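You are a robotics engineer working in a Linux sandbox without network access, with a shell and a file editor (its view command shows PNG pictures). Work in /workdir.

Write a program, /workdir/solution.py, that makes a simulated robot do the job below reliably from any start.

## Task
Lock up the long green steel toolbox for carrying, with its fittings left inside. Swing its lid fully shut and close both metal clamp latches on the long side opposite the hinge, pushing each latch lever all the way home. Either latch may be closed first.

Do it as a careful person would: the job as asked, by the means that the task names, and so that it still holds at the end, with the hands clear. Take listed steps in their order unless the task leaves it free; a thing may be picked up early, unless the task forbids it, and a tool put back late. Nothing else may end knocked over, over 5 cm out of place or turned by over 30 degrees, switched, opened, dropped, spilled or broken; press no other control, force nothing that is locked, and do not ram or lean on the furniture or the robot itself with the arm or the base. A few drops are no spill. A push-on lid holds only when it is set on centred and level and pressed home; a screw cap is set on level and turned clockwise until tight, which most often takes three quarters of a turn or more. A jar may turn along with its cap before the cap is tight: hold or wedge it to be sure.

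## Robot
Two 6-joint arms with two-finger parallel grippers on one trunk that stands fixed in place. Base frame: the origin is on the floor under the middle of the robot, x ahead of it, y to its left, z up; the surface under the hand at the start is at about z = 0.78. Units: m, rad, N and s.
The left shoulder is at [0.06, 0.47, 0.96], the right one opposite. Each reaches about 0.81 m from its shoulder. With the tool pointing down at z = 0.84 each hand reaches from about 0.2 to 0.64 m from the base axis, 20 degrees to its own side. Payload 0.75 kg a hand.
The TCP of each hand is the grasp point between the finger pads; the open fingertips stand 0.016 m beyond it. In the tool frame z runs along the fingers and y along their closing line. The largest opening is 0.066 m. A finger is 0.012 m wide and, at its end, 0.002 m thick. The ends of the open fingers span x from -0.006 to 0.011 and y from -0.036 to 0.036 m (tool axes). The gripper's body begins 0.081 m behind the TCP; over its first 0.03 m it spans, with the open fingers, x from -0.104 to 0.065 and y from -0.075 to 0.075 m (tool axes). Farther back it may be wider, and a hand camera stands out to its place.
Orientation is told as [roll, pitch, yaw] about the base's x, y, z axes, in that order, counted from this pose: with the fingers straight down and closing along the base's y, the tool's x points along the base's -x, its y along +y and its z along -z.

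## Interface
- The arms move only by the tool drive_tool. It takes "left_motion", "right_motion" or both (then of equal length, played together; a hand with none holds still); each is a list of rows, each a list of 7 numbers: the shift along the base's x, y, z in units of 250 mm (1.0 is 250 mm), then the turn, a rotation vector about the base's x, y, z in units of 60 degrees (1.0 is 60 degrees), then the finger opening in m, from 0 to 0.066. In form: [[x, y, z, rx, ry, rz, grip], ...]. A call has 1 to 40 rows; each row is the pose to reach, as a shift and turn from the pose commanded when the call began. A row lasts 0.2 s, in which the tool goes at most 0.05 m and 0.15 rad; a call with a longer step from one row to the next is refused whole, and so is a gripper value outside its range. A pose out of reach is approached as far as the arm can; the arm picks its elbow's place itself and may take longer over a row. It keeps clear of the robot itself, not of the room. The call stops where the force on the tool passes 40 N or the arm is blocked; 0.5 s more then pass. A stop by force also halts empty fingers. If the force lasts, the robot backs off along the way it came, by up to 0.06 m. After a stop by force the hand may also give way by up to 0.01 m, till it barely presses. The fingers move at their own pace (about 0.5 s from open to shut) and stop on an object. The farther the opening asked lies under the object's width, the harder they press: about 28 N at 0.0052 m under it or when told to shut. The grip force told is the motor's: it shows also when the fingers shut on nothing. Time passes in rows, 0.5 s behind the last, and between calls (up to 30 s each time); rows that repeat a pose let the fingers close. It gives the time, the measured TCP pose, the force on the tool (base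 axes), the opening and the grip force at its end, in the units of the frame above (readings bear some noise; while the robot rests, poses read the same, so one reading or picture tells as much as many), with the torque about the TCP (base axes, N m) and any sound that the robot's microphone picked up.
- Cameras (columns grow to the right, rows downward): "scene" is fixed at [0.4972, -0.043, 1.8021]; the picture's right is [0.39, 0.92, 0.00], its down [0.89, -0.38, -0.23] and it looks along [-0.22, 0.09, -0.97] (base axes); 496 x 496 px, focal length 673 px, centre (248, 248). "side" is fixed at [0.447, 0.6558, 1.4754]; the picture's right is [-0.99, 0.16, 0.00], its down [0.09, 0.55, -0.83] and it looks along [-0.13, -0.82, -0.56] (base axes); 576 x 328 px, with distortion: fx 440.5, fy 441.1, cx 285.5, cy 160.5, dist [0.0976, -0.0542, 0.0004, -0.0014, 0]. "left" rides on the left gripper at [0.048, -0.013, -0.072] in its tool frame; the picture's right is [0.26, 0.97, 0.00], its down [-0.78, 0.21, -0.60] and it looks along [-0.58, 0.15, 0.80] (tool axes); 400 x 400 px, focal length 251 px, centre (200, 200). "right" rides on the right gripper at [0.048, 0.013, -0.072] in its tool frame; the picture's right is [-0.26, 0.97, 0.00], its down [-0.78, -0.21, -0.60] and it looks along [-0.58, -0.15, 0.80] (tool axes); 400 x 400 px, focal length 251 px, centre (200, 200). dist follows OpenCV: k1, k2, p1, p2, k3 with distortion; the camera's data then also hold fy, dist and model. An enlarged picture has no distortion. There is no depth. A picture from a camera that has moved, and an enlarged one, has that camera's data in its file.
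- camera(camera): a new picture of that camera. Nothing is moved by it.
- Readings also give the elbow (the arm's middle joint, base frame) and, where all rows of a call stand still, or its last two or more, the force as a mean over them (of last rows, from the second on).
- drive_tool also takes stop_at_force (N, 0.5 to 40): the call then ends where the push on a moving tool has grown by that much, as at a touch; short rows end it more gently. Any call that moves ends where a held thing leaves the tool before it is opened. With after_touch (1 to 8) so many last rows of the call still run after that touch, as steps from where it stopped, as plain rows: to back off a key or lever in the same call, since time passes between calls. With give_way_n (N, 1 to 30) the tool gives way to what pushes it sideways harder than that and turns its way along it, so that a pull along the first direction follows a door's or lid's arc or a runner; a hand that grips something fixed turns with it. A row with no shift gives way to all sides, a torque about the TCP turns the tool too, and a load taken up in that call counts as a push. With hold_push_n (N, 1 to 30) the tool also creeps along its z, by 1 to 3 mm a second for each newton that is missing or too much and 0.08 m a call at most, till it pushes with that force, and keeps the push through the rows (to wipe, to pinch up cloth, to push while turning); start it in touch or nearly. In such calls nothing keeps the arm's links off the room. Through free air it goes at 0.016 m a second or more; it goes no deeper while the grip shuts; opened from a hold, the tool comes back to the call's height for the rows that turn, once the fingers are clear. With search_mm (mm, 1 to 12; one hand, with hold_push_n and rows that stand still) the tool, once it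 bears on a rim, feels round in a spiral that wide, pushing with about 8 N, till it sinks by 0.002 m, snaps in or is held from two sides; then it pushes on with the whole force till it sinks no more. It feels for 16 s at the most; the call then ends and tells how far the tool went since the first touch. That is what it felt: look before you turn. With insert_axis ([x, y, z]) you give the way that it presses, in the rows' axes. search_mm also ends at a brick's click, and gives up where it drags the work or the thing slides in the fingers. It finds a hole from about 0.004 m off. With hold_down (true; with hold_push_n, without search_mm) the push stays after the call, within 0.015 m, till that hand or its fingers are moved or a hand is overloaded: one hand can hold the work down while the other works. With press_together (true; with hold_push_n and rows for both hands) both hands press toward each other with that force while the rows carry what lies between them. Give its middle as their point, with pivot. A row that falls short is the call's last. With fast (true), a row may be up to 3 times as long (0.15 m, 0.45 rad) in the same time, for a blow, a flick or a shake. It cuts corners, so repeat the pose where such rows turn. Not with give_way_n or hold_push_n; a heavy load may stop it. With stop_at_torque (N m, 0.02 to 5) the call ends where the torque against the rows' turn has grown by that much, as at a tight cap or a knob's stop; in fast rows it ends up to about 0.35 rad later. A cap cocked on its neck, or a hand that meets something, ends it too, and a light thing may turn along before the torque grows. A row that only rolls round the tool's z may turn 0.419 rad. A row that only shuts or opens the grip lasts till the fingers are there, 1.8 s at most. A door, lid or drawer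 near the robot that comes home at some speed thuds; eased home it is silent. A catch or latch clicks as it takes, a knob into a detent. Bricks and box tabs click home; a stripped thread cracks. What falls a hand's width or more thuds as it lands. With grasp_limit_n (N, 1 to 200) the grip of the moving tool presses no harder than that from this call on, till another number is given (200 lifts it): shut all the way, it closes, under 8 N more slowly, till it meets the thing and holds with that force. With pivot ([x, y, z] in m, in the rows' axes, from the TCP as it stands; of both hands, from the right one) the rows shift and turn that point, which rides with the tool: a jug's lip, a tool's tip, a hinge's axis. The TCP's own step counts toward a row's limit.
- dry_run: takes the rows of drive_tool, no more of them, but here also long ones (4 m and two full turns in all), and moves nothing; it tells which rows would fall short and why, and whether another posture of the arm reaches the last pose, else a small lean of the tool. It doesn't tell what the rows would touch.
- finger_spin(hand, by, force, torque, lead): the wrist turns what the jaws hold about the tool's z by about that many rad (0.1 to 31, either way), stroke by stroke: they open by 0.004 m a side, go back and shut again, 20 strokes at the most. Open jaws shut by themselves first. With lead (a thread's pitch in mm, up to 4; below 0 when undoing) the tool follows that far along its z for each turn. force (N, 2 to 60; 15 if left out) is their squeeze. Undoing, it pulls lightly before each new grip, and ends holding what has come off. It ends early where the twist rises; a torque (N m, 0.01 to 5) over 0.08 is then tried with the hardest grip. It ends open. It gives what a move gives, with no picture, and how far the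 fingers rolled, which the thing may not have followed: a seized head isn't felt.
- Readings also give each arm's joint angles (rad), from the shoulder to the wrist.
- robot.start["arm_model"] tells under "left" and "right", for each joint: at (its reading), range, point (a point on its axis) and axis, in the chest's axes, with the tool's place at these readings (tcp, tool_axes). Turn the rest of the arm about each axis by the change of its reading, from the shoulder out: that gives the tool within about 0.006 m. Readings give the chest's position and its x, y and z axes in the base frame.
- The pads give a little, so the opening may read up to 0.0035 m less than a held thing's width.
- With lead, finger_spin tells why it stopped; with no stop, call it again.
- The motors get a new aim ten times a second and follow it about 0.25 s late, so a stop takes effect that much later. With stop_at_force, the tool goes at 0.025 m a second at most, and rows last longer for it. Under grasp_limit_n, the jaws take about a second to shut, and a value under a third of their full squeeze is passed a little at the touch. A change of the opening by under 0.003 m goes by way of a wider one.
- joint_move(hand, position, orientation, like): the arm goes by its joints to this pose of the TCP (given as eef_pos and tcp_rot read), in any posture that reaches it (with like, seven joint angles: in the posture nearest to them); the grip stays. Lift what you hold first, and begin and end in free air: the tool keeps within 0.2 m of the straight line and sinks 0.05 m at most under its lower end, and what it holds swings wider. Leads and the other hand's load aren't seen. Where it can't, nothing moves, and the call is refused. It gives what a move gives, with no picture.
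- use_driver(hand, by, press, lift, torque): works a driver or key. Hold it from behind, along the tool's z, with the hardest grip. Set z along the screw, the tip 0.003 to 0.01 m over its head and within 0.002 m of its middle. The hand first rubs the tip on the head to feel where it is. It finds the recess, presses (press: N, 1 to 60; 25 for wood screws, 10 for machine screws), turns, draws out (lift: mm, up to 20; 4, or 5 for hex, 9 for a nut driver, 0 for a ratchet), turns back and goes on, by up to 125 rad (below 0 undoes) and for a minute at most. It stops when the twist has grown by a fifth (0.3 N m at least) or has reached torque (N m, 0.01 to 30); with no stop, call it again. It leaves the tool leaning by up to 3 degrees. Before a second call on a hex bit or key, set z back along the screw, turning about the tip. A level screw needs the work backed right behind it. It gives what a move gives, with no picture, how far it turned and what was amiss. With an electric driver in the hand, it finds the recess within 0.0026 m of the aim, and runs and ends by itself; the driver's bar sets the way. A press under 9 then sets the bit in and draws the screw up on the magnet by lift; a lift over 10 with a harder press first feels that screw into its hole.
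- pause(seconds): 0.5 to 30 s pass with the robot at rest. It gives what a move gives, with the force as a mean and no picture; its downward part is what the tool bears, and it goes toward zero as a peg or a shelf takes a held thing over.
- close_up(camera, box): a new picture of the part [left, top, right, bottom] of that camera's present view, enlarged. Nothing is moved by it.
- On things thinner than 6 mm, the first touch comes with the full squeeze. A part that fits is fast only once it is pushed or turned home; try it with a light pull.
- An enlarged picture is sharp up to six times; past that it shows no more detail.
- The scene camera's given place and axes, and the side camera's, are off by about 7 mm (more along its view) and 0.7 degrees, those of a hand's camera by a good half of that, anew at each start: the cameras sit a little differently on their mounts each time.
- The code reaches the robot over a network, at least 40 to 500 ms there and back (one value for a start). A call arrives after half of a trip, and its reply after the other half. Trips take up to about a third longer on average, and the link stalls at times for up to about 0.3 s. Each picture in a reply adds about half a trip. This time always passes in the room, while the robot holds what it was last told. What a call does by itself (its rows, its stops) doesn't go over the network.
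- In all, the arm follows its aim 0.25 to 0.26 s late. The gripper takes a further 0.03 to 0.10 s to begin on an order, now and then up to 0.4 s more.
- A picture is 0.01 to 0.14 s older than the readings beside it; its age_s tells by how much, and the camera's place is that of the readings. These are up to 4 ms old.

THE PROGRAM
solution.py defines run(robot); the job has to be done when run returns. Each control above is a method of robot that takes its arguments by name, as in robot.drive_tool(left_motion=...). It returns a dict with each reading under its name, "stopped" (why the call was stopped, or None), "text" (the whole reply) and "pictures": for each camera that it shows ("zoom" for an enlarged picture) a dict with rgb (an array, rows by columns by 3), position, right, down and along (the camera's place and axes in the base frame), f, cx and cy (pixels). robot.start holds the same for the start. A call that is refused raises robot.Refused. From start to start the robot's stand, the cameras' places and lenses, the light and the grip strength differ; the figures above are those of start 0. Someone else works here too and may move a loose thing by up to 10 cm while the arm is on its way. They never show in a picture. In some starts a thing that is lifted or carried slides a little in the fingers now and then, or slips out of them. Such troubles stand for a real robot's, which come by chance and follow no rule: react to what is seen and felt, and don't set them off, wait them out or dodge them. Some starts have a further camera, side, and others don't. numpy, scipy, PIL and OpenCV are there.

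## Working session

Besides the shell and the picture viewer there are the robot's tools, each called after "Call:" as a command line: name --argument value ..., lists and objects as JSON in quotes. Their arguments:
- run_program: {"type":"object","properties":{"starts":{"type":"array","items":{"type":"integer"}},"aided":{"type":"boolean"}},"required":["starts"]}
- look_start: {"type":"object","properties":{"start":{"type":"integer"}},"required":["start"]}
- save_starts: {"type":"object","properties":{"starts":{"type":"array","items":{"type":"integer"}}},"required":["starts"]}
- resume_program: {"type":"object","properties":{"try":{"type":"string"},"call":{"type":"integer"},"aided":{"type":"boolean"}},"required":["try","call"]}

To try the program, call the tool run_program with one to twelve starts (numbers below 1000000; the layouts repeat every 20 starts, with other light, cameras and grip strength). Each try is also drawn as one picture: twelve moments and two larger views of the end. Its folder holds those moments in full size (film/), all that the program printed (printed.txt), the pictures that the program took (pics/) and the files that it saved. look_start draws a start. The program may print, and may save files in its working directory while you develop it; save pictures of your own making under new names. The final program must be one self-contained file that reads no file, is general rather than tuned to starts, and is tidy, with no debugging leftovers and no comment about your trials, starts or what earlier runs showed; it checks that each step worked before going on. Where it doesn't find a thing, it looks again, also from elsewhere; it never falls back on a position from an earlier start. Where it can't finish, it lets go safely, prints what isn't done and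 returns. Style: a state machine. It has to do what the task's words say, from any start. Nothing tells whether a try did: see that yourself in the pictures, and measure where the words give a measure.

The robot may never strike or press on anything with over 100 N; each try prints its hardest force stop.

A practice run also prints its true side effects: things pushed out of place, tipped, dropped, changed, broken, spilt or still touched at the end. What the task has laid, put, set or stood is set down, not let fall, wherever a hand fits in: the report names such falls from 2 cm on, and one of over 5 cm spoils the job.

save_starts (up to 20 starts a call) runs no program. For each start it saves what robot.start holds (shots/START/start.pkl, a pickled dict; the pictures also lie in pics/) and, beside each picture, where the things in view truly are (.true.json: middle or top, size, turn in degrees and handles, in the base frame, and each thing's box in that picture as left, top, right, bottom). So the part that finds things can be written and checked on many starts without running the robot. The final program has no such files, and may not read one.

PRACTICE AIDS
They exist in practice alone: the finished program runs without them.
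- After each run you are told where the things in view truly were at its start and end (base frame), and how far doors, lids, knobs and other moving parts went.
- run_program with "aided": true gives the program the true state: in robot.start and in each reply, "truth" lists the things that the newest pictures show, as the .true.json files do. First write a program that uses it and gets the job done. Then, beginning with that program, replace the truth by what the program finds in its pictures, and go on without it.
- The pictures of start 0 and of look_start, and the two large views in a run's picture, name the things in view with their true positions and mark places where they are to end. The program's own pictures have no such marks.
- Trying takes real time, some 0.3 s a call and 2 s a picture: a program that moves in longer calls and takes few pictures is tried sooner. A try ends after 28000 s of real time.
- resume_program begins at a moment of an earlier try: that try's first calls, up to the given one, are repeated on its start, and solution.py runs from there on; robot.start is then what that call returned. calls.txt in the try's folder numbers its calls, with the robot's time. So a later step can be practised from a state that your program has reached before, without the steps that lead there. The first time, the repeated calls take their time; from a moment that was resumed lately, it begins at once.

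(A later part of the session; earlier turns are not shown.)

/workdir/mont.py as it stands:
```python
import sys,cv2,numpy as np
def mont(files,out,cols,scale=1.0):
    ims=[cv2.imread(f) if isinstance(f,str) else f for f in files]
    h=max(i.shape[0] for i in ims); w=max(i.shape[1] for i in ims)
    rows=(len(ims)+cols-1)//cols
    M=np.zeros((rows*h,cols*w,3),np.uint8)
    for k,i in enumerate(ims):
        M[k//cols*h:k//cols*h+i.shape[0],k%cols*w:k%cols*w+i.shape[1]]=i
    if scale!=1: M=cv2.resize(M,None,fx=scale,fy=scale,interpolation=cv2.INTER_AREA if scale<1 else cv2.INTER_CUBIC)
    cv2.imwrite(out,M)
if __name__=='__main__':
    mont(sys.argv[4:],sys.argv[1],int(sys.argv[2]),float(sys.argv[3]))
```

Call:
run_program --starts '[4,5,6]' --aided true

```text
start 4: the program ran to its end; ended at 99 s after 78 calls; force stops 0; side effects: none; picture: runs/008_start4/film.png
truly, at the start (base frame, m): green toolbox lid middle [0.586, -0.05, 0.942], turned to 115.0 degrees (shut 0.0, open 115.0); front green toolbox latch middle [0.356, -0.125, 0.87], turned to 110.0 degrees (shut 0.0, open 110.0); rear green toolbox latch middle [0.356, 0.035, 0.87], turned to 110.0 degrees (shut 0.0, open 110.0); compression nut middle [0.429, -0.14, 0.792], turned 19.0 degrees; hip-roof toolbox middle [0.45, -0.05, 0.836], turned 0.0 degrees; thread tape spool middle [0.431, 0.025, 0.791], turned -1.0 degrees; toilet flapper middle [0.45, 0.09, 0.799], turned -1.0 degrees; compression nut middle [0.469, -0.19, 0.792], turned -1.0 degrees; compression nut middle [0.47, -0.09, 0.792], turned 39.0 degrees; thread tape spool middle [0.468, -0.03, 0.791], turned -1.0 degrees
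truly, at the end (base frame, m): green toolbox lid middle [0.439, -0.068, 0.929], turned to -0.0 degrees (shut 0.0, open 115.0); front green toolbox latch middle [0.369, -0.149, 0.894], turned to 0.0 degrees (shut 0.0, open 110.0); rear green toolbox latch middle [0.345, 0.009, 0.89], turned to 36.8 degrees (shut 0.0, open 110.0); green toolbox handle middle [0.469, -0.066, 0.956], turned to 180.0 degrees (shut 0.0, open 180.0); toilet flapper middle [0.428, 0.072, 0.799], turned 4.0 degrees; compression nut middle [0.427, -0.159, 0.792], turned 24.0 degrees; thread tape spool middle [0.415, 0.006, 0.791], turned 4.0 degrees; hip-roof toolbox middle [0.439, -0.068, 0.836], turned 5.0 degrees; compression nut middle [0.463, -0.106, 0.792], turned 44.0 degrees; inner red case latch middle [0.642, 0.325, 0.864], turned to 0.0 degrees (shut 0.0, open 110.0); thread tape spool middle [0.456, -0.046, 0.791], turned 4.0 degrees; bit case latch middle [0.592, -0.511, 0.825], turned to -0.0 degrees (shut 0.0, open 100.0)
truly, parts that move: green toolbox lid turns from 0 (shut) to 115 (open) degrees: 115 at the start, -0 to 115 on the way, -0 at the end; front green toolbox latch turns from 0 (shut) to 110 (open) degrees: 110 at the start, -0 to 110 on the way, 0 at the end; rear green toolbox latch turns from 0 (shut) to 110 (open) degrees: 110 at the start, 36.6 to 110 on the way, 36.8 at the end; inner red case latch turns from 0 (shut) to 110 (open) degrees: 0 at the start, 0 to 0 on the way, 0 at the end; bit case latch turns from 0 (shut) to 100 (open) degrees: -0 at the start, -0 to -0 on the way, -0 at the end; bit case lid turns from 0 (shut) to 100 (open) degrees: -0 at the start, -0 to -0 on the way, -0 at the end; carton bottom flap turns from -100 (shut) to 30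 (open) degrees: 0.1 at the start, 0.1 to 0.1 on the way, 0.1 at the end; carton end flap turns from -70 (shut) to 40 (open) degrees: -0.1 at the start, -0.1 to -0.1 on the way, -0.1 at the end
 
[a 85] t=77.6 right p=[ 0.3353 -0.1461  0.8751] err=[-1.5  1.2 -5.8] rerr=[-0.5  0.2  1.3] F=[7.8, 17.6, -9.4] g=0.0242 lid=-0.0 R=88.5 L=36.7 box=[0.44, -0.065, 0.836],4.0  
[a 85 fix] t=78.4 right p=[ 0.3346 -0.1468  0.8807] err=[-3.8  1.7 -6. ] rerr=[-0.6  0.1  1.7] F=[5.3, 17.9, -9.7] g=0.0242 lid=-0.0 R=75.1 L=36.7 box=[0.44, -0.066, 0.836],4.0  
[a 60] t=79.3 right p=[ 0.3341 -0.1488  0.8832] err=[ -6.6  -1.8 -10.1] rerr=[-1.4  0.4  1.7] F=[0.8, 5.4, -11.8] g=0.0242 lid=-0.0 R=69.4 L=36.7 box=[0.439, -0.067, 0.836],5.0  
[a 60 fix] t=80.3 right p=[ 0.3398 -0.148   0.8919] err=[ -7.6  -2.7 -11.5] rerr=[-1.8  0.5  1.5] F=[-3.0, 3.5, -10.3] g=0.0242 lid=-0.0 R=41.4 L=36.7 box=[0.439, -0.067, 0.836],5.0  
[a 35] t=81.1 right p=[ 0.3415 -0.1478  0.8928] err=[ -8.   -1.4 -10.1] rerr=[-1.6  0.5  1.6] F=[-3.8, 3.2, -7.7] g=0.0242 lid=-0.0 R=34.9 L=36.7 box=[0.439, -0.067, 0.836],5.0  
[a 35 fix] t=82.2 right p=[ 0.3497 -0.1478  0.899 ] err=[ -7.8  -2.7 -13.9] rerr=[-2.   0.6  1.6] F=[-0.3, 4.5, -12.0] g=0.0242 lid=-0.0 R=1.8 L=36.7 box=[0.439, -0.068, 0.836],5.0  
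[free] t=84.2 right p=[ 0.3497 -0.1478  0.8991] err=[ -7.8  -2.7 -13.8] rerr=[-1.8  0.9  1.4] F=[-1.0, -3.1, 0.3] g=0.0659 lid=-0.0 R=0.1 L=36.7 box=[0.439, -0.068, 0.836],5.0  ['heard: click']
[back] t=86.0 right p=[ 0.3067 -0.151   0.9151] err=[-0.2 -1.6 -6. ] rerr=[-1.2  0.2  0.9] F=[5.3, 13.0, -6.7] g=0.0659 lid=-0.0 R=0.1 L=36.7 box=[0.439, -0.068, 0.836],5.0  
[back fix] t=86.8 right p=[ 0.3052 -0.1529  0.9177] err=[-1.9 -5.1 -9.4] rerr=[-1.6  0.4  0.7] F=[3.0, 1.6, -9.7] g=0.0659 lid=-0.0 R=0.1 L=36.7 box=[0.439, -0.068, 0.836],5.0  
[shut] t=88.2 right p=[ 0.3048 -0.1524  0.9182] err=[-2.3 -4.6 -8.9] rerr=[-1.5  0.3  0.6] F=[1.7, 4.8, -8.6] g=0.0002 lid=-0.0 R=0.1 L=36.7 box=[0.439, -0.068, 0.836],5.0  
[push] t=91.9 right p=[ 0.3584 -0.1485  0.9286] err=[-4.7 -4.6  1.5] rerr=[ 0.2 -0.2  0.4] F=[-8.9, -12.3, 2.3] g=0.0002 lid=-0.0 R=-0.0 L=36.7 box=[0.439, -0.068, 0.836],5.0  
[back] t=93.8 right p=[ 0.3021 -0.1502  0.9203] err=[-1.  -2.1 -6.8] rerr=[-1.1  0.3  0.6] F=[5.2, 13.4, -7.3] g=0.0655 lid=-0.0 R=0.0 L=36.8 box=[0.439, -0.068, 0.836],5.0  
[above] t=96.3 right p=[ 0.3066 -0.1519  1.0263] err=[-3.4 -2.7  0.3] rerr=[ 0.3 -0.6  0.3] F=[-8.5, -11.9, -6.2] g=0.0655 lid=-0.0 R=0.0 L=36.8 box=[0.439, -0.068, 0.836],5.0  
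[park] t=98.7 right p=[ 0.2826 -0.328   1.08  ] err=[2.6 2.  0. ] rerr=[0.1 0.  0.1] F=[11.4, 8.0, 6.1] g=0.0655 lid=-0.0 R=0.0 L=36.8 box=[0.439, -0.068, 0.836],5.0

start 5: the program ran to its end; ended at 105 s after 78 calls; force stops 0; side effects: none; picture: runs/008_start5/film.png
truly, at the start (base frame, m): green toolbox lid middle [0.586, 0.0, 0.942], turned to 115.0 degrees (shut 0.0, open 115.0); front green toolbox latch middle [0.356, -0.075, 0.87], turned to 110.0 degrees (shut 0.0, open 110.0); rear green toolbox latch middle [0.356, 0.085, 0.87], turned to 110.0 degrees (shut 0.0, open 110.0); compression nut middle [0.429, -0.09, 0.792], turned 19.0 degrees; hip-roof toolbox middle [0.45, 0.0, 0.836], turned 0.0 degrees; thread tape spool middle [0.431, 0.075, 0.791], turned -1.0 degrees; toilet flapper middle [0.45, 0.14, 0.799], turned -1.0 degrees; compression nut middle [0.47, -0.14, 0.792], turned -1.0 degrees; compression nut middle [0.47, -0.04, 0.792], turned 39.0 degrees; thread tape spool middle [0.468, 0.02, 0.791], turned -1.0 degrees
truly, at the end (base frame, m): green toolbox lid middle [0.439, -0.007, 0.929], turned to -0.0 degrees (shut 0.0, open 115.0); front green toolbox latch middle [0.362, -0.082, 0.894], turned to 0.1 degrees (shut 0.0, open 110.0); rear green toolbox latch middle [0.353, 0.078, 0.891], turned to 29.7 degrees (shut 0.0, open 110.0); green toolbox handle middle [0.468, -0.007, 0.956], turned to 180.0 degrees (shut 0.0, open 180.0); toilet flapper middle [0.438, 0.134, 0.799], turned 0.0 degrees; compression nut middle [0.419, -0.097, 0.792], turned 20.0 degrees; thread tape spool middle [0.42, 0.068, 0.791], turned 0.0 degrees; hip-roof toolbox middle [0.439, -0.007, 0.836], turned 0.0 degrees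; compression nut middle [0.459, -0.047, 0.792], turned 40.0 degrees; thread tape spool middle [0.457, 0.014, 0.791], turned 0.0 degrees; bit case latch middle [0.592, -0.461, 0.825], turned to -0.0 degrees (shut 0.0, open 100.0)
truly, parts that move: green toolbox lid turns from 0 (shut) to 115 (open) degrees: 115 at the start, -0 to 115 on the way, -0 at the end; front green toolbox latch turns from 0 (shut) to 110 (open) degrees: 110 at the start, 0.1 to 110 on the way, 0.1 at the end; rear green toolbox latch turns from 0 (shut) to 110 (open) degrees: 110 at the start, 29.6 to 110 on the way, 29.7 at the end; inner red case latch turns from 0 (shut) to 110 (open) degrees: 0 at the start, 0 to 0 on the way, 0 at the end; bit case latch turns from 0 (shut) to 100 (open) degrees: -0 at the start, -0 to -0 on the way, -0 at the end; bit case lid turns from 0 (shut) to 100 (open) degrees: -0 at the start, -0 to -0 on the way, -0 at the end; carton bottom flap turns from -100 (shut) to 30 (open) degrees: 0.1 at the start, 0.1 to 0.1 on the way, 0.1 at the end; carton end flap turns from -70 (shut) to 40 (open) degrees: -0.1 at the start, -0.1 to -0.1 on the way, -0.1 at the end
271 -0.0882  0.8772] err=[ -2.1  -5.1 -10.2] rerr=[-1.3  0.1  1.1] F=[4.5, 4.2, -8.4] g=0.0223 lid=-0.0 R=87.8 L=29.7 box=[0.439, -0.007, 0.836],0.0  
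[a 60] t=84.5 right p=[ 0.3276 -0.0883  0.8821] err=[ -6.1  -3.  -11.2] rerr=[-1.5  0.2  1.4] F=[-0.6, 7.7, -6.9] g=0.0224 lid=-0.0 R=79.1 L=29.7 box=[0.439, -0.007, 0.836],0.0  
[a 60 fix] t=85.8 right p=[ 0.3345 -0.0885  0.8915] err=[ -5.4  -6.2 -13. ] rerr=[-1.7  0.5  0.9] F=[-1.0, -2.7, -8.7] g=0.0221 lid=-0.0 R=58.4 L=29.7 box=[0.439, -0.007, 0.836],0.0  
[a 35] t=86.7 right p=[ 0.3359 -0.0882  0.893 ] err=[-6.6 -3.  -9.9] rerr=[-1.6  0.3  0.7] F=[-2.3, 4.9, -5.1] g=0.0221 lid=-0.0 R=54.3 L=29.7 box=[0.439, -0.007, 0.836],0.0  
[a 35 fix] t=88.2 right p=[ 0.3449 -0.089   0.8987] err=[ -4.2  -6.8 -14. ] rerr=[-2.1  0.5  0.7] F=[0.6, 0.2, 0.5] g=0.0131 lid=-0.0 R=23.7 L=29.7 box=[0.439, -0.007, 0.836],0.0 stopped in row 2 (right hand): the held thing left the tool; the commanded pose is now the measured one ['stopped in row 2 (right hand): the held thing left the tool; the commanded pose is now the measured one']
[free] t=89.5 right p=[ 0.3449 -0.0891  0.8987] err=[ 0.  -0.1  0. ] rerr=[0. 0. 0.] F=[0.3, 0.4, 1.1] g=0.0659 lid=-0.0 R=23.7 L=29.7 box=[0.439, -0.007, 0.836],0.0  
[back] t=91.5 right p=[ 0.3015 -0.084   0.9134] err=[ 1.6  1.6 -7.7] rerr=[-1.   0.3  0.1] F=[4.3, 13.7, -6.1] g=0.0659 lid=-0.0 R=23.7 L=29.7 box=[0.439, -0.007, 0.836],0.0  
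[back fix] t=92.4 right p=[ 0.2999 -0.0853  0.9212] err=[ 1.7  2.  -7.7] rerr=[-0.7  0.4 -0.1] F=[3.8, 12.4, -5.4] g=0.0659 lid=-0.0 R=23.7 L=29.7 box=[0.439, -0.007, 0.836],0.0  
[shut] t=94.4 right p=[ 0.2989 -0.0854  0.9219] err=[ 0.7  1.9 -7. ] rerr=[-0.8  0.2 -0.3] F=[3.1, 12.0, -4.7] g=0.0001 lid=-0.0 R=23.7 L=29.7 box=[0.439, -0.007, 0.836],0.0  
[push] t=98.1 right p=[ 0.3517 -0.0886  0.932 ] err=[-2.5 -1.9  3.1] rerr=[ 0.4  0.  -0.3] F=[-6.1, -10.1, 3.5] g=0.0001 lid=-0.0 R=10.0 L=29.7 box=[0.439, -0.007, 0.836],0.0  
[back] t=100.2 right p=[ 0.296  -0.0857  0.9209] err=[ 1.8  1.6 -8. ] rerr=[-0.9  0.1  0.1] F=[3.7, 12.6, -5.6] g=0.0662 lid=-0.0 R=0.1 L=29.7 box=[0.439, -0.007, 0.836],0.0  ['heard: click']
[above] t=102.6 right p=[ 0.3018 -0.0852  1.0277] err=[-1.2  0.4  1.7] rerr=[ 0.1 -0.6 -0.6] F=[-7.8, -14.7, -6.5] g=0.0662 lid=-0.0 R=0.1 L=29.7 box=[0.439, -0.007, 0.836],0.0  
[park] t=105.0 right p=[ 0.2827 -0.2734  1.0822] err=[2.7 6.6 2.2] rerr=[-0.4  0.1 -0.9] F=[8.4, 9.2, 4.7] g=0.0662 lid=-0.0 R=0.1 L=29.7 box=[0.439, -0.007, 0.836],0.0

start 6: the program ran to its end; ended at 106 s after 78 calls; force stops 0; side effects: none; picture: runs/008_start6/film.png
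truly, at the start (base frame, m): green toolbox lid middle [0.586, 0.05, 0.942], turned to 115.0 degrees (shut 0.0, open 115.0); front green toolbox latch middle [0.356, -0.025, 0.87], turned to 110.0 degrees (shut 0.0, open 110.0); rear green toolbox latch middle [0.356, 0.135, 0.87], turned to 110.0 degrees (shut 0.0, open 110.0); thread tape spool middle [0.432, 0.125, 0.791], turned -1.0 degrees; compression nut middle [0.429, -0.04, 0.792], turned 19.0 degrees; hip-roof toolbox middle [0.45, 0.05, 0.836], turned 0.0 degrees; toilet flapper middle [0.45, 0.19, 0.799], turned -1.0 degrees; compression nut middle [0.47, -0.09, 0.792], turned -1.0 degrees; thread tape spool middle [0.468, 0.07, 0.791], turned -1.0 degrees; compression nut middle [0.47, 0.01, 0.792], turned 39.0 degrees
truly, at the end (base frame, m): green toolbox lid middle [0.611, 0.04, 0.942], turned to 115.0 degrees (shut 0.0, open 115.0); front green toolbox latch middle [0.394, -0.024, 0.894], turned to 0.0 degrees (shut 0.0, open 110.0); rear green toolbox latch middle [0.386, 0.137, 0.87], turned to 110.0 degrees (shut 0.0, open 110.0); compression nut middle [0.487, -0.095, 0.792], turned -4.0 degrees; compression nut middle [0.45, -0.042, 0.792], turned 16.0 degrees; toilet flapper middle [0.482, 0.188, 0.799], turned -3.0 degrees; thread tape spool middle [0.46, 0.124, 0.791], turned -4.0 degrees; compression nut middle [0.492, 0.006, 0.792], turned 36.0 degrees; hip-roof toolbox middle [0.475, 0.047, 0.836], turned -3.0 degrees; inner red case latch middle [0.642, 0.425, 0.864], turned to 0.0 degrees (shut 0.0, open 110.0); bit case latch middle [0.592, -0.411, 0.825], turned to -0.0 degrees (shut 0.0, open 100.0); thread tape spool middle [0.493, 0.067, 0.791], turned -4.0 degrees
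truly, parts that move: green toolbox lid turns from 0 (shut) to 115 (open) degrees: 115 at the start, 115 to 115 on the way, 115 at the end; front green toolbox latch turns from 0 (shut) to 110 (open) degrees: 110 at the start, -0 to 110 on the way, 0 at the end; rear green toolbox latch turns from 0 (shut) to 110 (open) degrees: 110 at the start, 110 to 110 on the way, 110 at the end; inner red case latch turns from 0 (shut) to 110 (open) degrees: 0 at the start, 0 to 0 on the way, 0 at the end; bit case lid turns from 0 (shut) to 100 (open) degrees: -0 at the start, -0 to -0 on the way, -0 at the end; red case lid turns from 0 (shut) to 100 (open) degrees: -0 at the start, -0 to -0 on the way, -0 at the end; carton bottom flap turns from -100 (shut) to 30 (open) degrees: 0.1 at the start, 0.1 to 0.1 on the way, 0.1 at the end; carton end flap turns from -70 (shut) to 40 (open) degrees: -0.1 at the start, -0.1 to -0.1 on the way, -0.1 at the end
err=[-2.1  0.3  1. ] F=[3.7, 2.1, -10.1] g=0.0239 lid=115.0 R=88.0 L=110.0 box=[0.474, 0.046, 0.836],-3.0  
[a 60] t=85.5 right p=[ 0.3602 -0.0276  0.8784] err=[ -5.5  -4.1 -14.9] rerr=[-1.8  0.1  0.8] F=[4.0, 19.9, -8.5] g=0.0239 lid=115.0 R=78.4 L=110.0 box=[0.474, 0.046, 0.836],-3.0  
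[a 60 fix] t=86.7 right p=[ 0.3649 -0.0278  0.8867] err=[ -6.4  -8.3 -21.5] rerr=[-2.7  0.9  0.9] F=[-3.4, -5.0, -8.7] g=0.0232 lid=115.0 R=56.3 L=110.0 box=[0.474, 0.046, 0.836],-3.0  
[a 35] t=87.6 right p=[ 0.3653 -0.0276  0.8869] err=[ -9.2  -3.6 -16. ] rerr=[-2.2  0.8  0.9] F=[-0.9, 15.6, -5.3] g=0.0232 lid=115.0 R=54.8 L=110.0 box=[0.474, 0.047, 0.836],-3.0  
[a 35 fix] t=89.2 right p=[ 0.3764 -0.0275  0.8965] err=[ -7.3  -7.1 -22.3] rerr=[-2.4  0.9  0.8] F=[-1.0, -4.4, 0.6] g=0.0123 lid=115.0 R=-0.0 L=110.0 box=[0.475, 0.047, 0.836],-3.0 stopped in row 2 (right hand): the held thing left the tool; the commanded pose is now the measured one ['heard: click', 'stopped in row 2 (right hand): the held thing left the tool; the commanded pose is now the measured one']
[free] t=90.5 right p=[ 0.3762 -0.0279  0.8963] err=[-0.2 -0.4 -0.2] rerr=[-0.2  0.1 -0. ] F=[-0.5, -1.4, 0.5] g=0.066 lid=115.0 R=0.0 L=110.0 box=[0.475, 0.047, 0.836],-3.0  
[back] t=92.6 right p=[ 0.3339 -0.0207  0.9094] err=[  2.    1.1 -11.7] rerr=[-1.4  0.2  0.4] F=[5.4, 17.0, -5.8] g=0.066 lid=115.0 R=0.0 L=110.0 box=[0.475, 0.047, 0.836],-3.0  
[back fix] t=93.5 right p=[ 0.3323 -0.0225  0.9197] err=[  2.5   0.5 -13.1] rerr=[-1.2  0.2  0. ] F=[4.8, 12.9, -5.4] g=0.066 lid=115.0 R=0.0 L=110.0 box=[0.475, 0.047, 0.836],-3.0  
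[shut] t=95.2 right p=[ 0.3313 -0.0237  0.9202] err=[  1.5  -0.7 -12.6] rerr=[-1.5  0.4 -0.1] F=[2.5, 8.0, -6.5] g=0.0002 lid=115.0 R=0.0 L=110.0 box=[0.475, 0.047, 0.836],-3.0  
[push] t=98.9 right p=[ 0.3844 -0.026   0.9365] err=[-1.4 -0.2  3.7] rerr=[ 0.2  0.  -0. ] F=[-7.7, -16.1, 1.6] g=0.0002 lid=115.0 R=0.0 L=110.0 box=[0.475, 0.047, 0.836],-3.0  
[back] t=100.9 right p=[ 0.3278 -0.0217  0.9215] err=[  2.    1.1 -11.3] rerr=[-1.4  0.2  0.1] F=[5.7, 18.0, -5.5] g=0.0659 lid=115.0 R=0.0 L=110.0 box=[0.475, 0.047, 0.836],-3.0  
[above] t=103.4 right p=[ 0.3349 -0.0198  1.0304] err=[-0.1  2.2  4.4] rerr=[ 0.2 -0.7 -0.6] F=[-11.6, -22.0, -8.7] g=0.0659 lid=115.0 R=0.0 L=110.0 box=[0.475, 0.047, 0.836],-3.0  
[park] t=106.0 right p=[ 0.2842 -0.2223  1.0819] err=[4.2 7.7 1.9] rerr=[-0.3  0.2 -0.7] F=[9.5, 11.9, 4.7] g=0.0659 lid=115.0 R=0.0 L=110.0 box=[0.475, 0.047, 0.836],-3.0
```

```bash
cd /workdir; grep -h "squeeze\|carry\|seat\|\[off\|\[shut" runs/008_start[456]/printed.txt | grep -v "t=[5-9][0-9]" | cut -c1-200; cat > t.py <<'E'
import pickle,numpy as np
from mont import mont
ims=[]
for s in(4,5,6):
    log=pickle.load(open(f'runs/008_start{s}/log.pkl','rb'))
    for tag,c in[('far','left'),('near','left'),('near','right'),('above','left'),('at','left'),('back','left')]:
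        ims+=[e['pic']['rgb'][:,:,::-1] for e in log if e['tag']==tag and e['cam']==c]
mont(ims,'v/a.png',6,.8)
E
python3 t.py
```

```text
[shut] t=10.4 left p=[0.5807 0.1638 0.98  ] err=[-3.9  4.  -1.7] rerr=[ 0.1  1.3 -1.3] F=[-10.0, 5.1, 0.9] g=0.0 lid=115.0 R=110.0 L=110.0 box=[0.45, -0.05, 0.836],0.0  
[shut] t=10.4 right p=[ 0.5795 -0.263   0.9794] err=[-5.1 -3.2 -2.3] rerr=[0.2 1.1 1.4] F=[-16.6, -3.3, 1.8] g=0.0 lid=115.0 R=110.0 L=110.0 box=[0.45, -0.05, 0.836],0.0  
[squeeze] t=12.4 left p=[0.5894 0.1612 0.9776] err=[ 4.8 21.4 -4.1] rerr=[0.6 1.2 0.6] F=[-20.1, 18.2, 0.2] g=0.0 lid=115.0 R=110.0 L=110.0 box=[0.453, -0.05, 0.838],0.0  
[squeeze] t=12.4 right p=[ 0.5855 -0.2561  0.9773] err=[  0.9 -16.3  -4.4] rerr=[-0.1  1.2 -0.3] F=[-18.8, -11.6, -0.5] g=0.0 lid=115.0 R=110.0 L=110.0 box=[0.453, -0.05, 0.838],0.0  
[carry] t=17.3 left p=[0.4288 0.1605 0.9422] err=[12.5 20.7 -2. ] rerr=[1.2 1.2 2.1] F=[5.8, 12.4, 2.4] g=0.0 lid=17.9 R=110.0 L=110.0 box=[0.441, -0.052, 0.836],2.0  
[carry] t=17.3 right p=[ 0.4251 -0.2575  0.9429] err=[  8.8 -17.7  -1.3] rerr=[-0.4  1.2 -1.9] F=[8.0, -12.2, 1.8] g=0.0 lid=17.9 R=110.0 L=110.0 box=[0.441, -0.052, 0.836],2.0  
[seat] t=20.7 left p=[0.4207 0.1612 0.9141] err=[14.4 21.4 10.2] rerr=[-0.2  0.5  2.6] F=[-1.2, 21.1, 13.5] g=0.0 lid=-0.0 R=110.0 L=110.0 box=[0.44, -0.052, 0.836],2.0  ['heard: thud']
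[seat] t=20.7 right p=[ 0.4169 -0.2583  0.9125] err=[ 10.6 -18.5   8.6] rerr=[ 0.5  0.1 -2.4] F=[-2.0, -20.4, 13.2] g=0.0 lid=-0.0 R=110.0 L=110.0 box=[0.44, -0.052, 0.836],2.0  ['heard: thud']
[off] t=24.8 left p=[0.4009 0.2332 0.9618] err=[ 0.2  2.  -2.3] rerr=[ 0.1  1.5 -1. ] F=[12.4, -5.4, -4.4] g=0.0658 lid=-0.0 R=110.0 L=110.0 box=[0.439, -0.053, 0.836],2.0  
[off] t=24.8 right p=[ 0.3966 -0.3292  0.9588] err=[-0.3 -0.9 -3.7] rerr=[0.3 1.7 1.1] F=[13.6, 1.5, -6.6] g=0.0659 lid=-0.0 R=110.0 L=110.0 box=[0.439, -0.053, 0.836],2.0  
[shut] t=11.2 left p=[0.5804 0.2122 0.98  ] err=[-4.2  2.4 -1.7] rerr=[ 0.2  1.  -1.5] F=[-15.5, 4.4, 1.0] g=0.0 lid=115.0 R=110.0 L=110.0 box=[0.45, 0.0, 0.836],0.0  
[shut] t=11.2 right p=[ 0.5796 -0.2154  0.9784] err=[-5.  -5.6 -3.3] rerr=[0.2 1.2 1.5] F=[-14.9, -4.0, 1.8] g=0.0001 lid=115.0 R=110.0 L=110.0 box=[0.45, 0.0, 0.836],0.0  
[squeeze] t=13.5 left p=[0.588  0.2109 0.9787] err=[ 3.4 21.1 -3. ] rerr=[0.5 1.1 0.6] F=[-16.2, 15.4, 1.5] g=0.0 lid=115.0 R=110.0 L=110.0 box=[0.45, 0.0, 0.836],0.0  
[squeeze] t=13.5 right p=[ 0.5858 -0.2037  0.9785] err=[  1.2 -13.9  -3.2] rerr=[0.  1.2 0.2] F=[-15.0, -12.0, 0.7] g=0.0001 lid=115.0 R=110.0 L=110.0 box=[0.45, 0.0, 0.836],0.0  
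[carry] t=18.4 left p=[0.4276 0.2079 0.9428] err=[11.3 18.1 -1.4] rerr=[1.  1.1 1.4] F=[4.0, 11.2, 3.9] g=0.0 lid=19.7 R=110.0 L=110.0 box=[0.441, -0.005, 0.836],0.0  
[carry] t=18.4 right p=[ 0.4282 -0.2065  0.9474] err=[ 11.9 -16.7   3.2] rerr=[-0.5  0.6 -1.8] F=[5.8, -10.5, 5.2] g=0.0001 lid=19.7 R=110.0 L=110.0 box=[0.441, -0.005, 0.836],0.0  
[seat] t=21.9 left p=[0.4162 0.208  0.9113] err=[ 9.9 18.2  7.4] rerr=[-0.1  0.5  1.9] F=[-3.3, 20.2, 12.4] g=0.0 lid=-0.0 R=110.0 L=110.0 box=[0.44, -0.005, 0.836],0.0  ['heard: thud']
[seat] t=21.9 right p=[ 0.4185 -0.2076  0.9144] err=[ 12.2 -17.8  10.5] rerr=[ 0.5  0.1 -2.3] F=[1.4, -18.0, 13.7] g=0.0001 lid=-0.0 R=110.0 L=110.0 box=[0.44, -0.005, 0.836],0.0  ['heard: thud']
[off] t=25.9 left p=[0.3962 0.2793 0.9566] err=[ 0.   1.3 -4.7] rerr=[ 0.2  1.8 -1.1] F=[12.7, -2.6, -6.4] g=0.066 lid=-0.0 R=110.0 L=110.0 box=[0.44, -0.005, 0.836],0.0  
[off] t=25.9 right p=[ 0.397  -0.2792  0.9613] err=[-1.5 -1.6 -3.1] rerr=[0.1 1.5 1. ] F=[11.4, 3.5, -5.1] g=0.0661 lid=-0.0 R=110.0 L=110.0 box=[0.44, -0.005, 0.836],0.0  
[shut] t=12.1 left p=[0.5795 0.2633 0.9809] err=[-5.1  3.5 -0.8] rerr=[ 0.1  1.2 -1.4] F=[-15.1, 3.8, 1.2] g=0.0002 lid=115.0 R=110.0 L=110.0 box=[0.45, 0.05, 0.836],0.0  
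[shut] t=12.1 right p=[ 0.5804 -0.165   0.9835] err=[-4.2 -5.2  1.8] rerr=[0.1 1.2 1.3] F=[-15.6, -6.6, 1.3] g=0.0 lid=115.0 R=110.0 L=110.0 box=[0.45, 0.05, 0.836],0.0  
[squeeze] t=14.5 left p=[0.58   0.2432 0.9805] err=[-4.6  3.4 -1.2] rerr=[ 0.1  1.1 -1.4] F=[-14.4, 4.0, 1.8] g=0.0002 lid=115.0 R=110.0 L=110.0 box=[0.451, 0.052, 0.836],1.0  
[squeeze] t=14.5 right p=[ 0.5876 -0.1561  0.9827] err=[  3.  -16.3   1. ] rerr=[-0.   1.2  0.1] F=[-15.7, -13.4, 1.8] g=0.0 lid=115.0 R=110.0 L=110.0 box=[0.451, 0.052, 0.836],1.0  
[carry] t=19.4 left p=[0.4167 0.2435 0.9479] err=[0.4 3.7 3.7] rerr=[-0.   0.5 -0.7] F=[6.3, -0.7, 3.3] g=0.0002 lid=115.0 R=110.0 L=110.0 box=[0.446, 0.056, 0.836],0.0  
[carry] t=19.4 right p=[ 0.4167 -0.1438  0.947 ] err=[ 0.4 -4.   2.8] rerr=[-0.2  0.9  0.9] F=[6.5, 2.3, 0.9] g=0.0 lid=115.0 R=110.0 L=110.0 box=[0.446, 0.056, 0.836],0.0  
[seat] t=22.9 left p=[0.4061 0.2425 0.9104] err=[-0.2  2.7  6.5] rerr=[-0.2  0.1 -0.7] F=[3.0, -0.5, 7.3] g=0.0002 lid=115.0 R=110.0 L=110.0 box=[0.446, 0.056, 0.836],0.0  
[seat] t=22.9 right p=[ 0.4053 -0.1434  0.9128] err=[-1.  -3.6  8.9] rerr=[0.2 0.4 0.9] F=[2.5, 0.4, 6.3] g=0.0 lid=115.0 R=110.0 L=110.0 box=[0.446, 0.056, 0.836],0.0  
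[off] t=26.8 left p=[0.3859 0.3141 0.9583] err=[-0.2  1.6 -2.1] rerr=[-0.2  1.4 -0.9] F=[13.5, -2.9, -7.2] g=0.0661 lid=115.0 R=110.0 L=110.0 box=[0.446, 0.056, 0.836],0.0  
[off] t=26.8 right p=[ 0.3836 -0.2149  0.9603] err=[-1.7 -1.5 -2.5] rerr=[-0.3  1.6  1.4] F=[11.9, 5.7, -7.4] g=0.0654 lid=115.0 R=110.0 L=110.0 box=[0.446, 0.056, 0.836],0.0  
```

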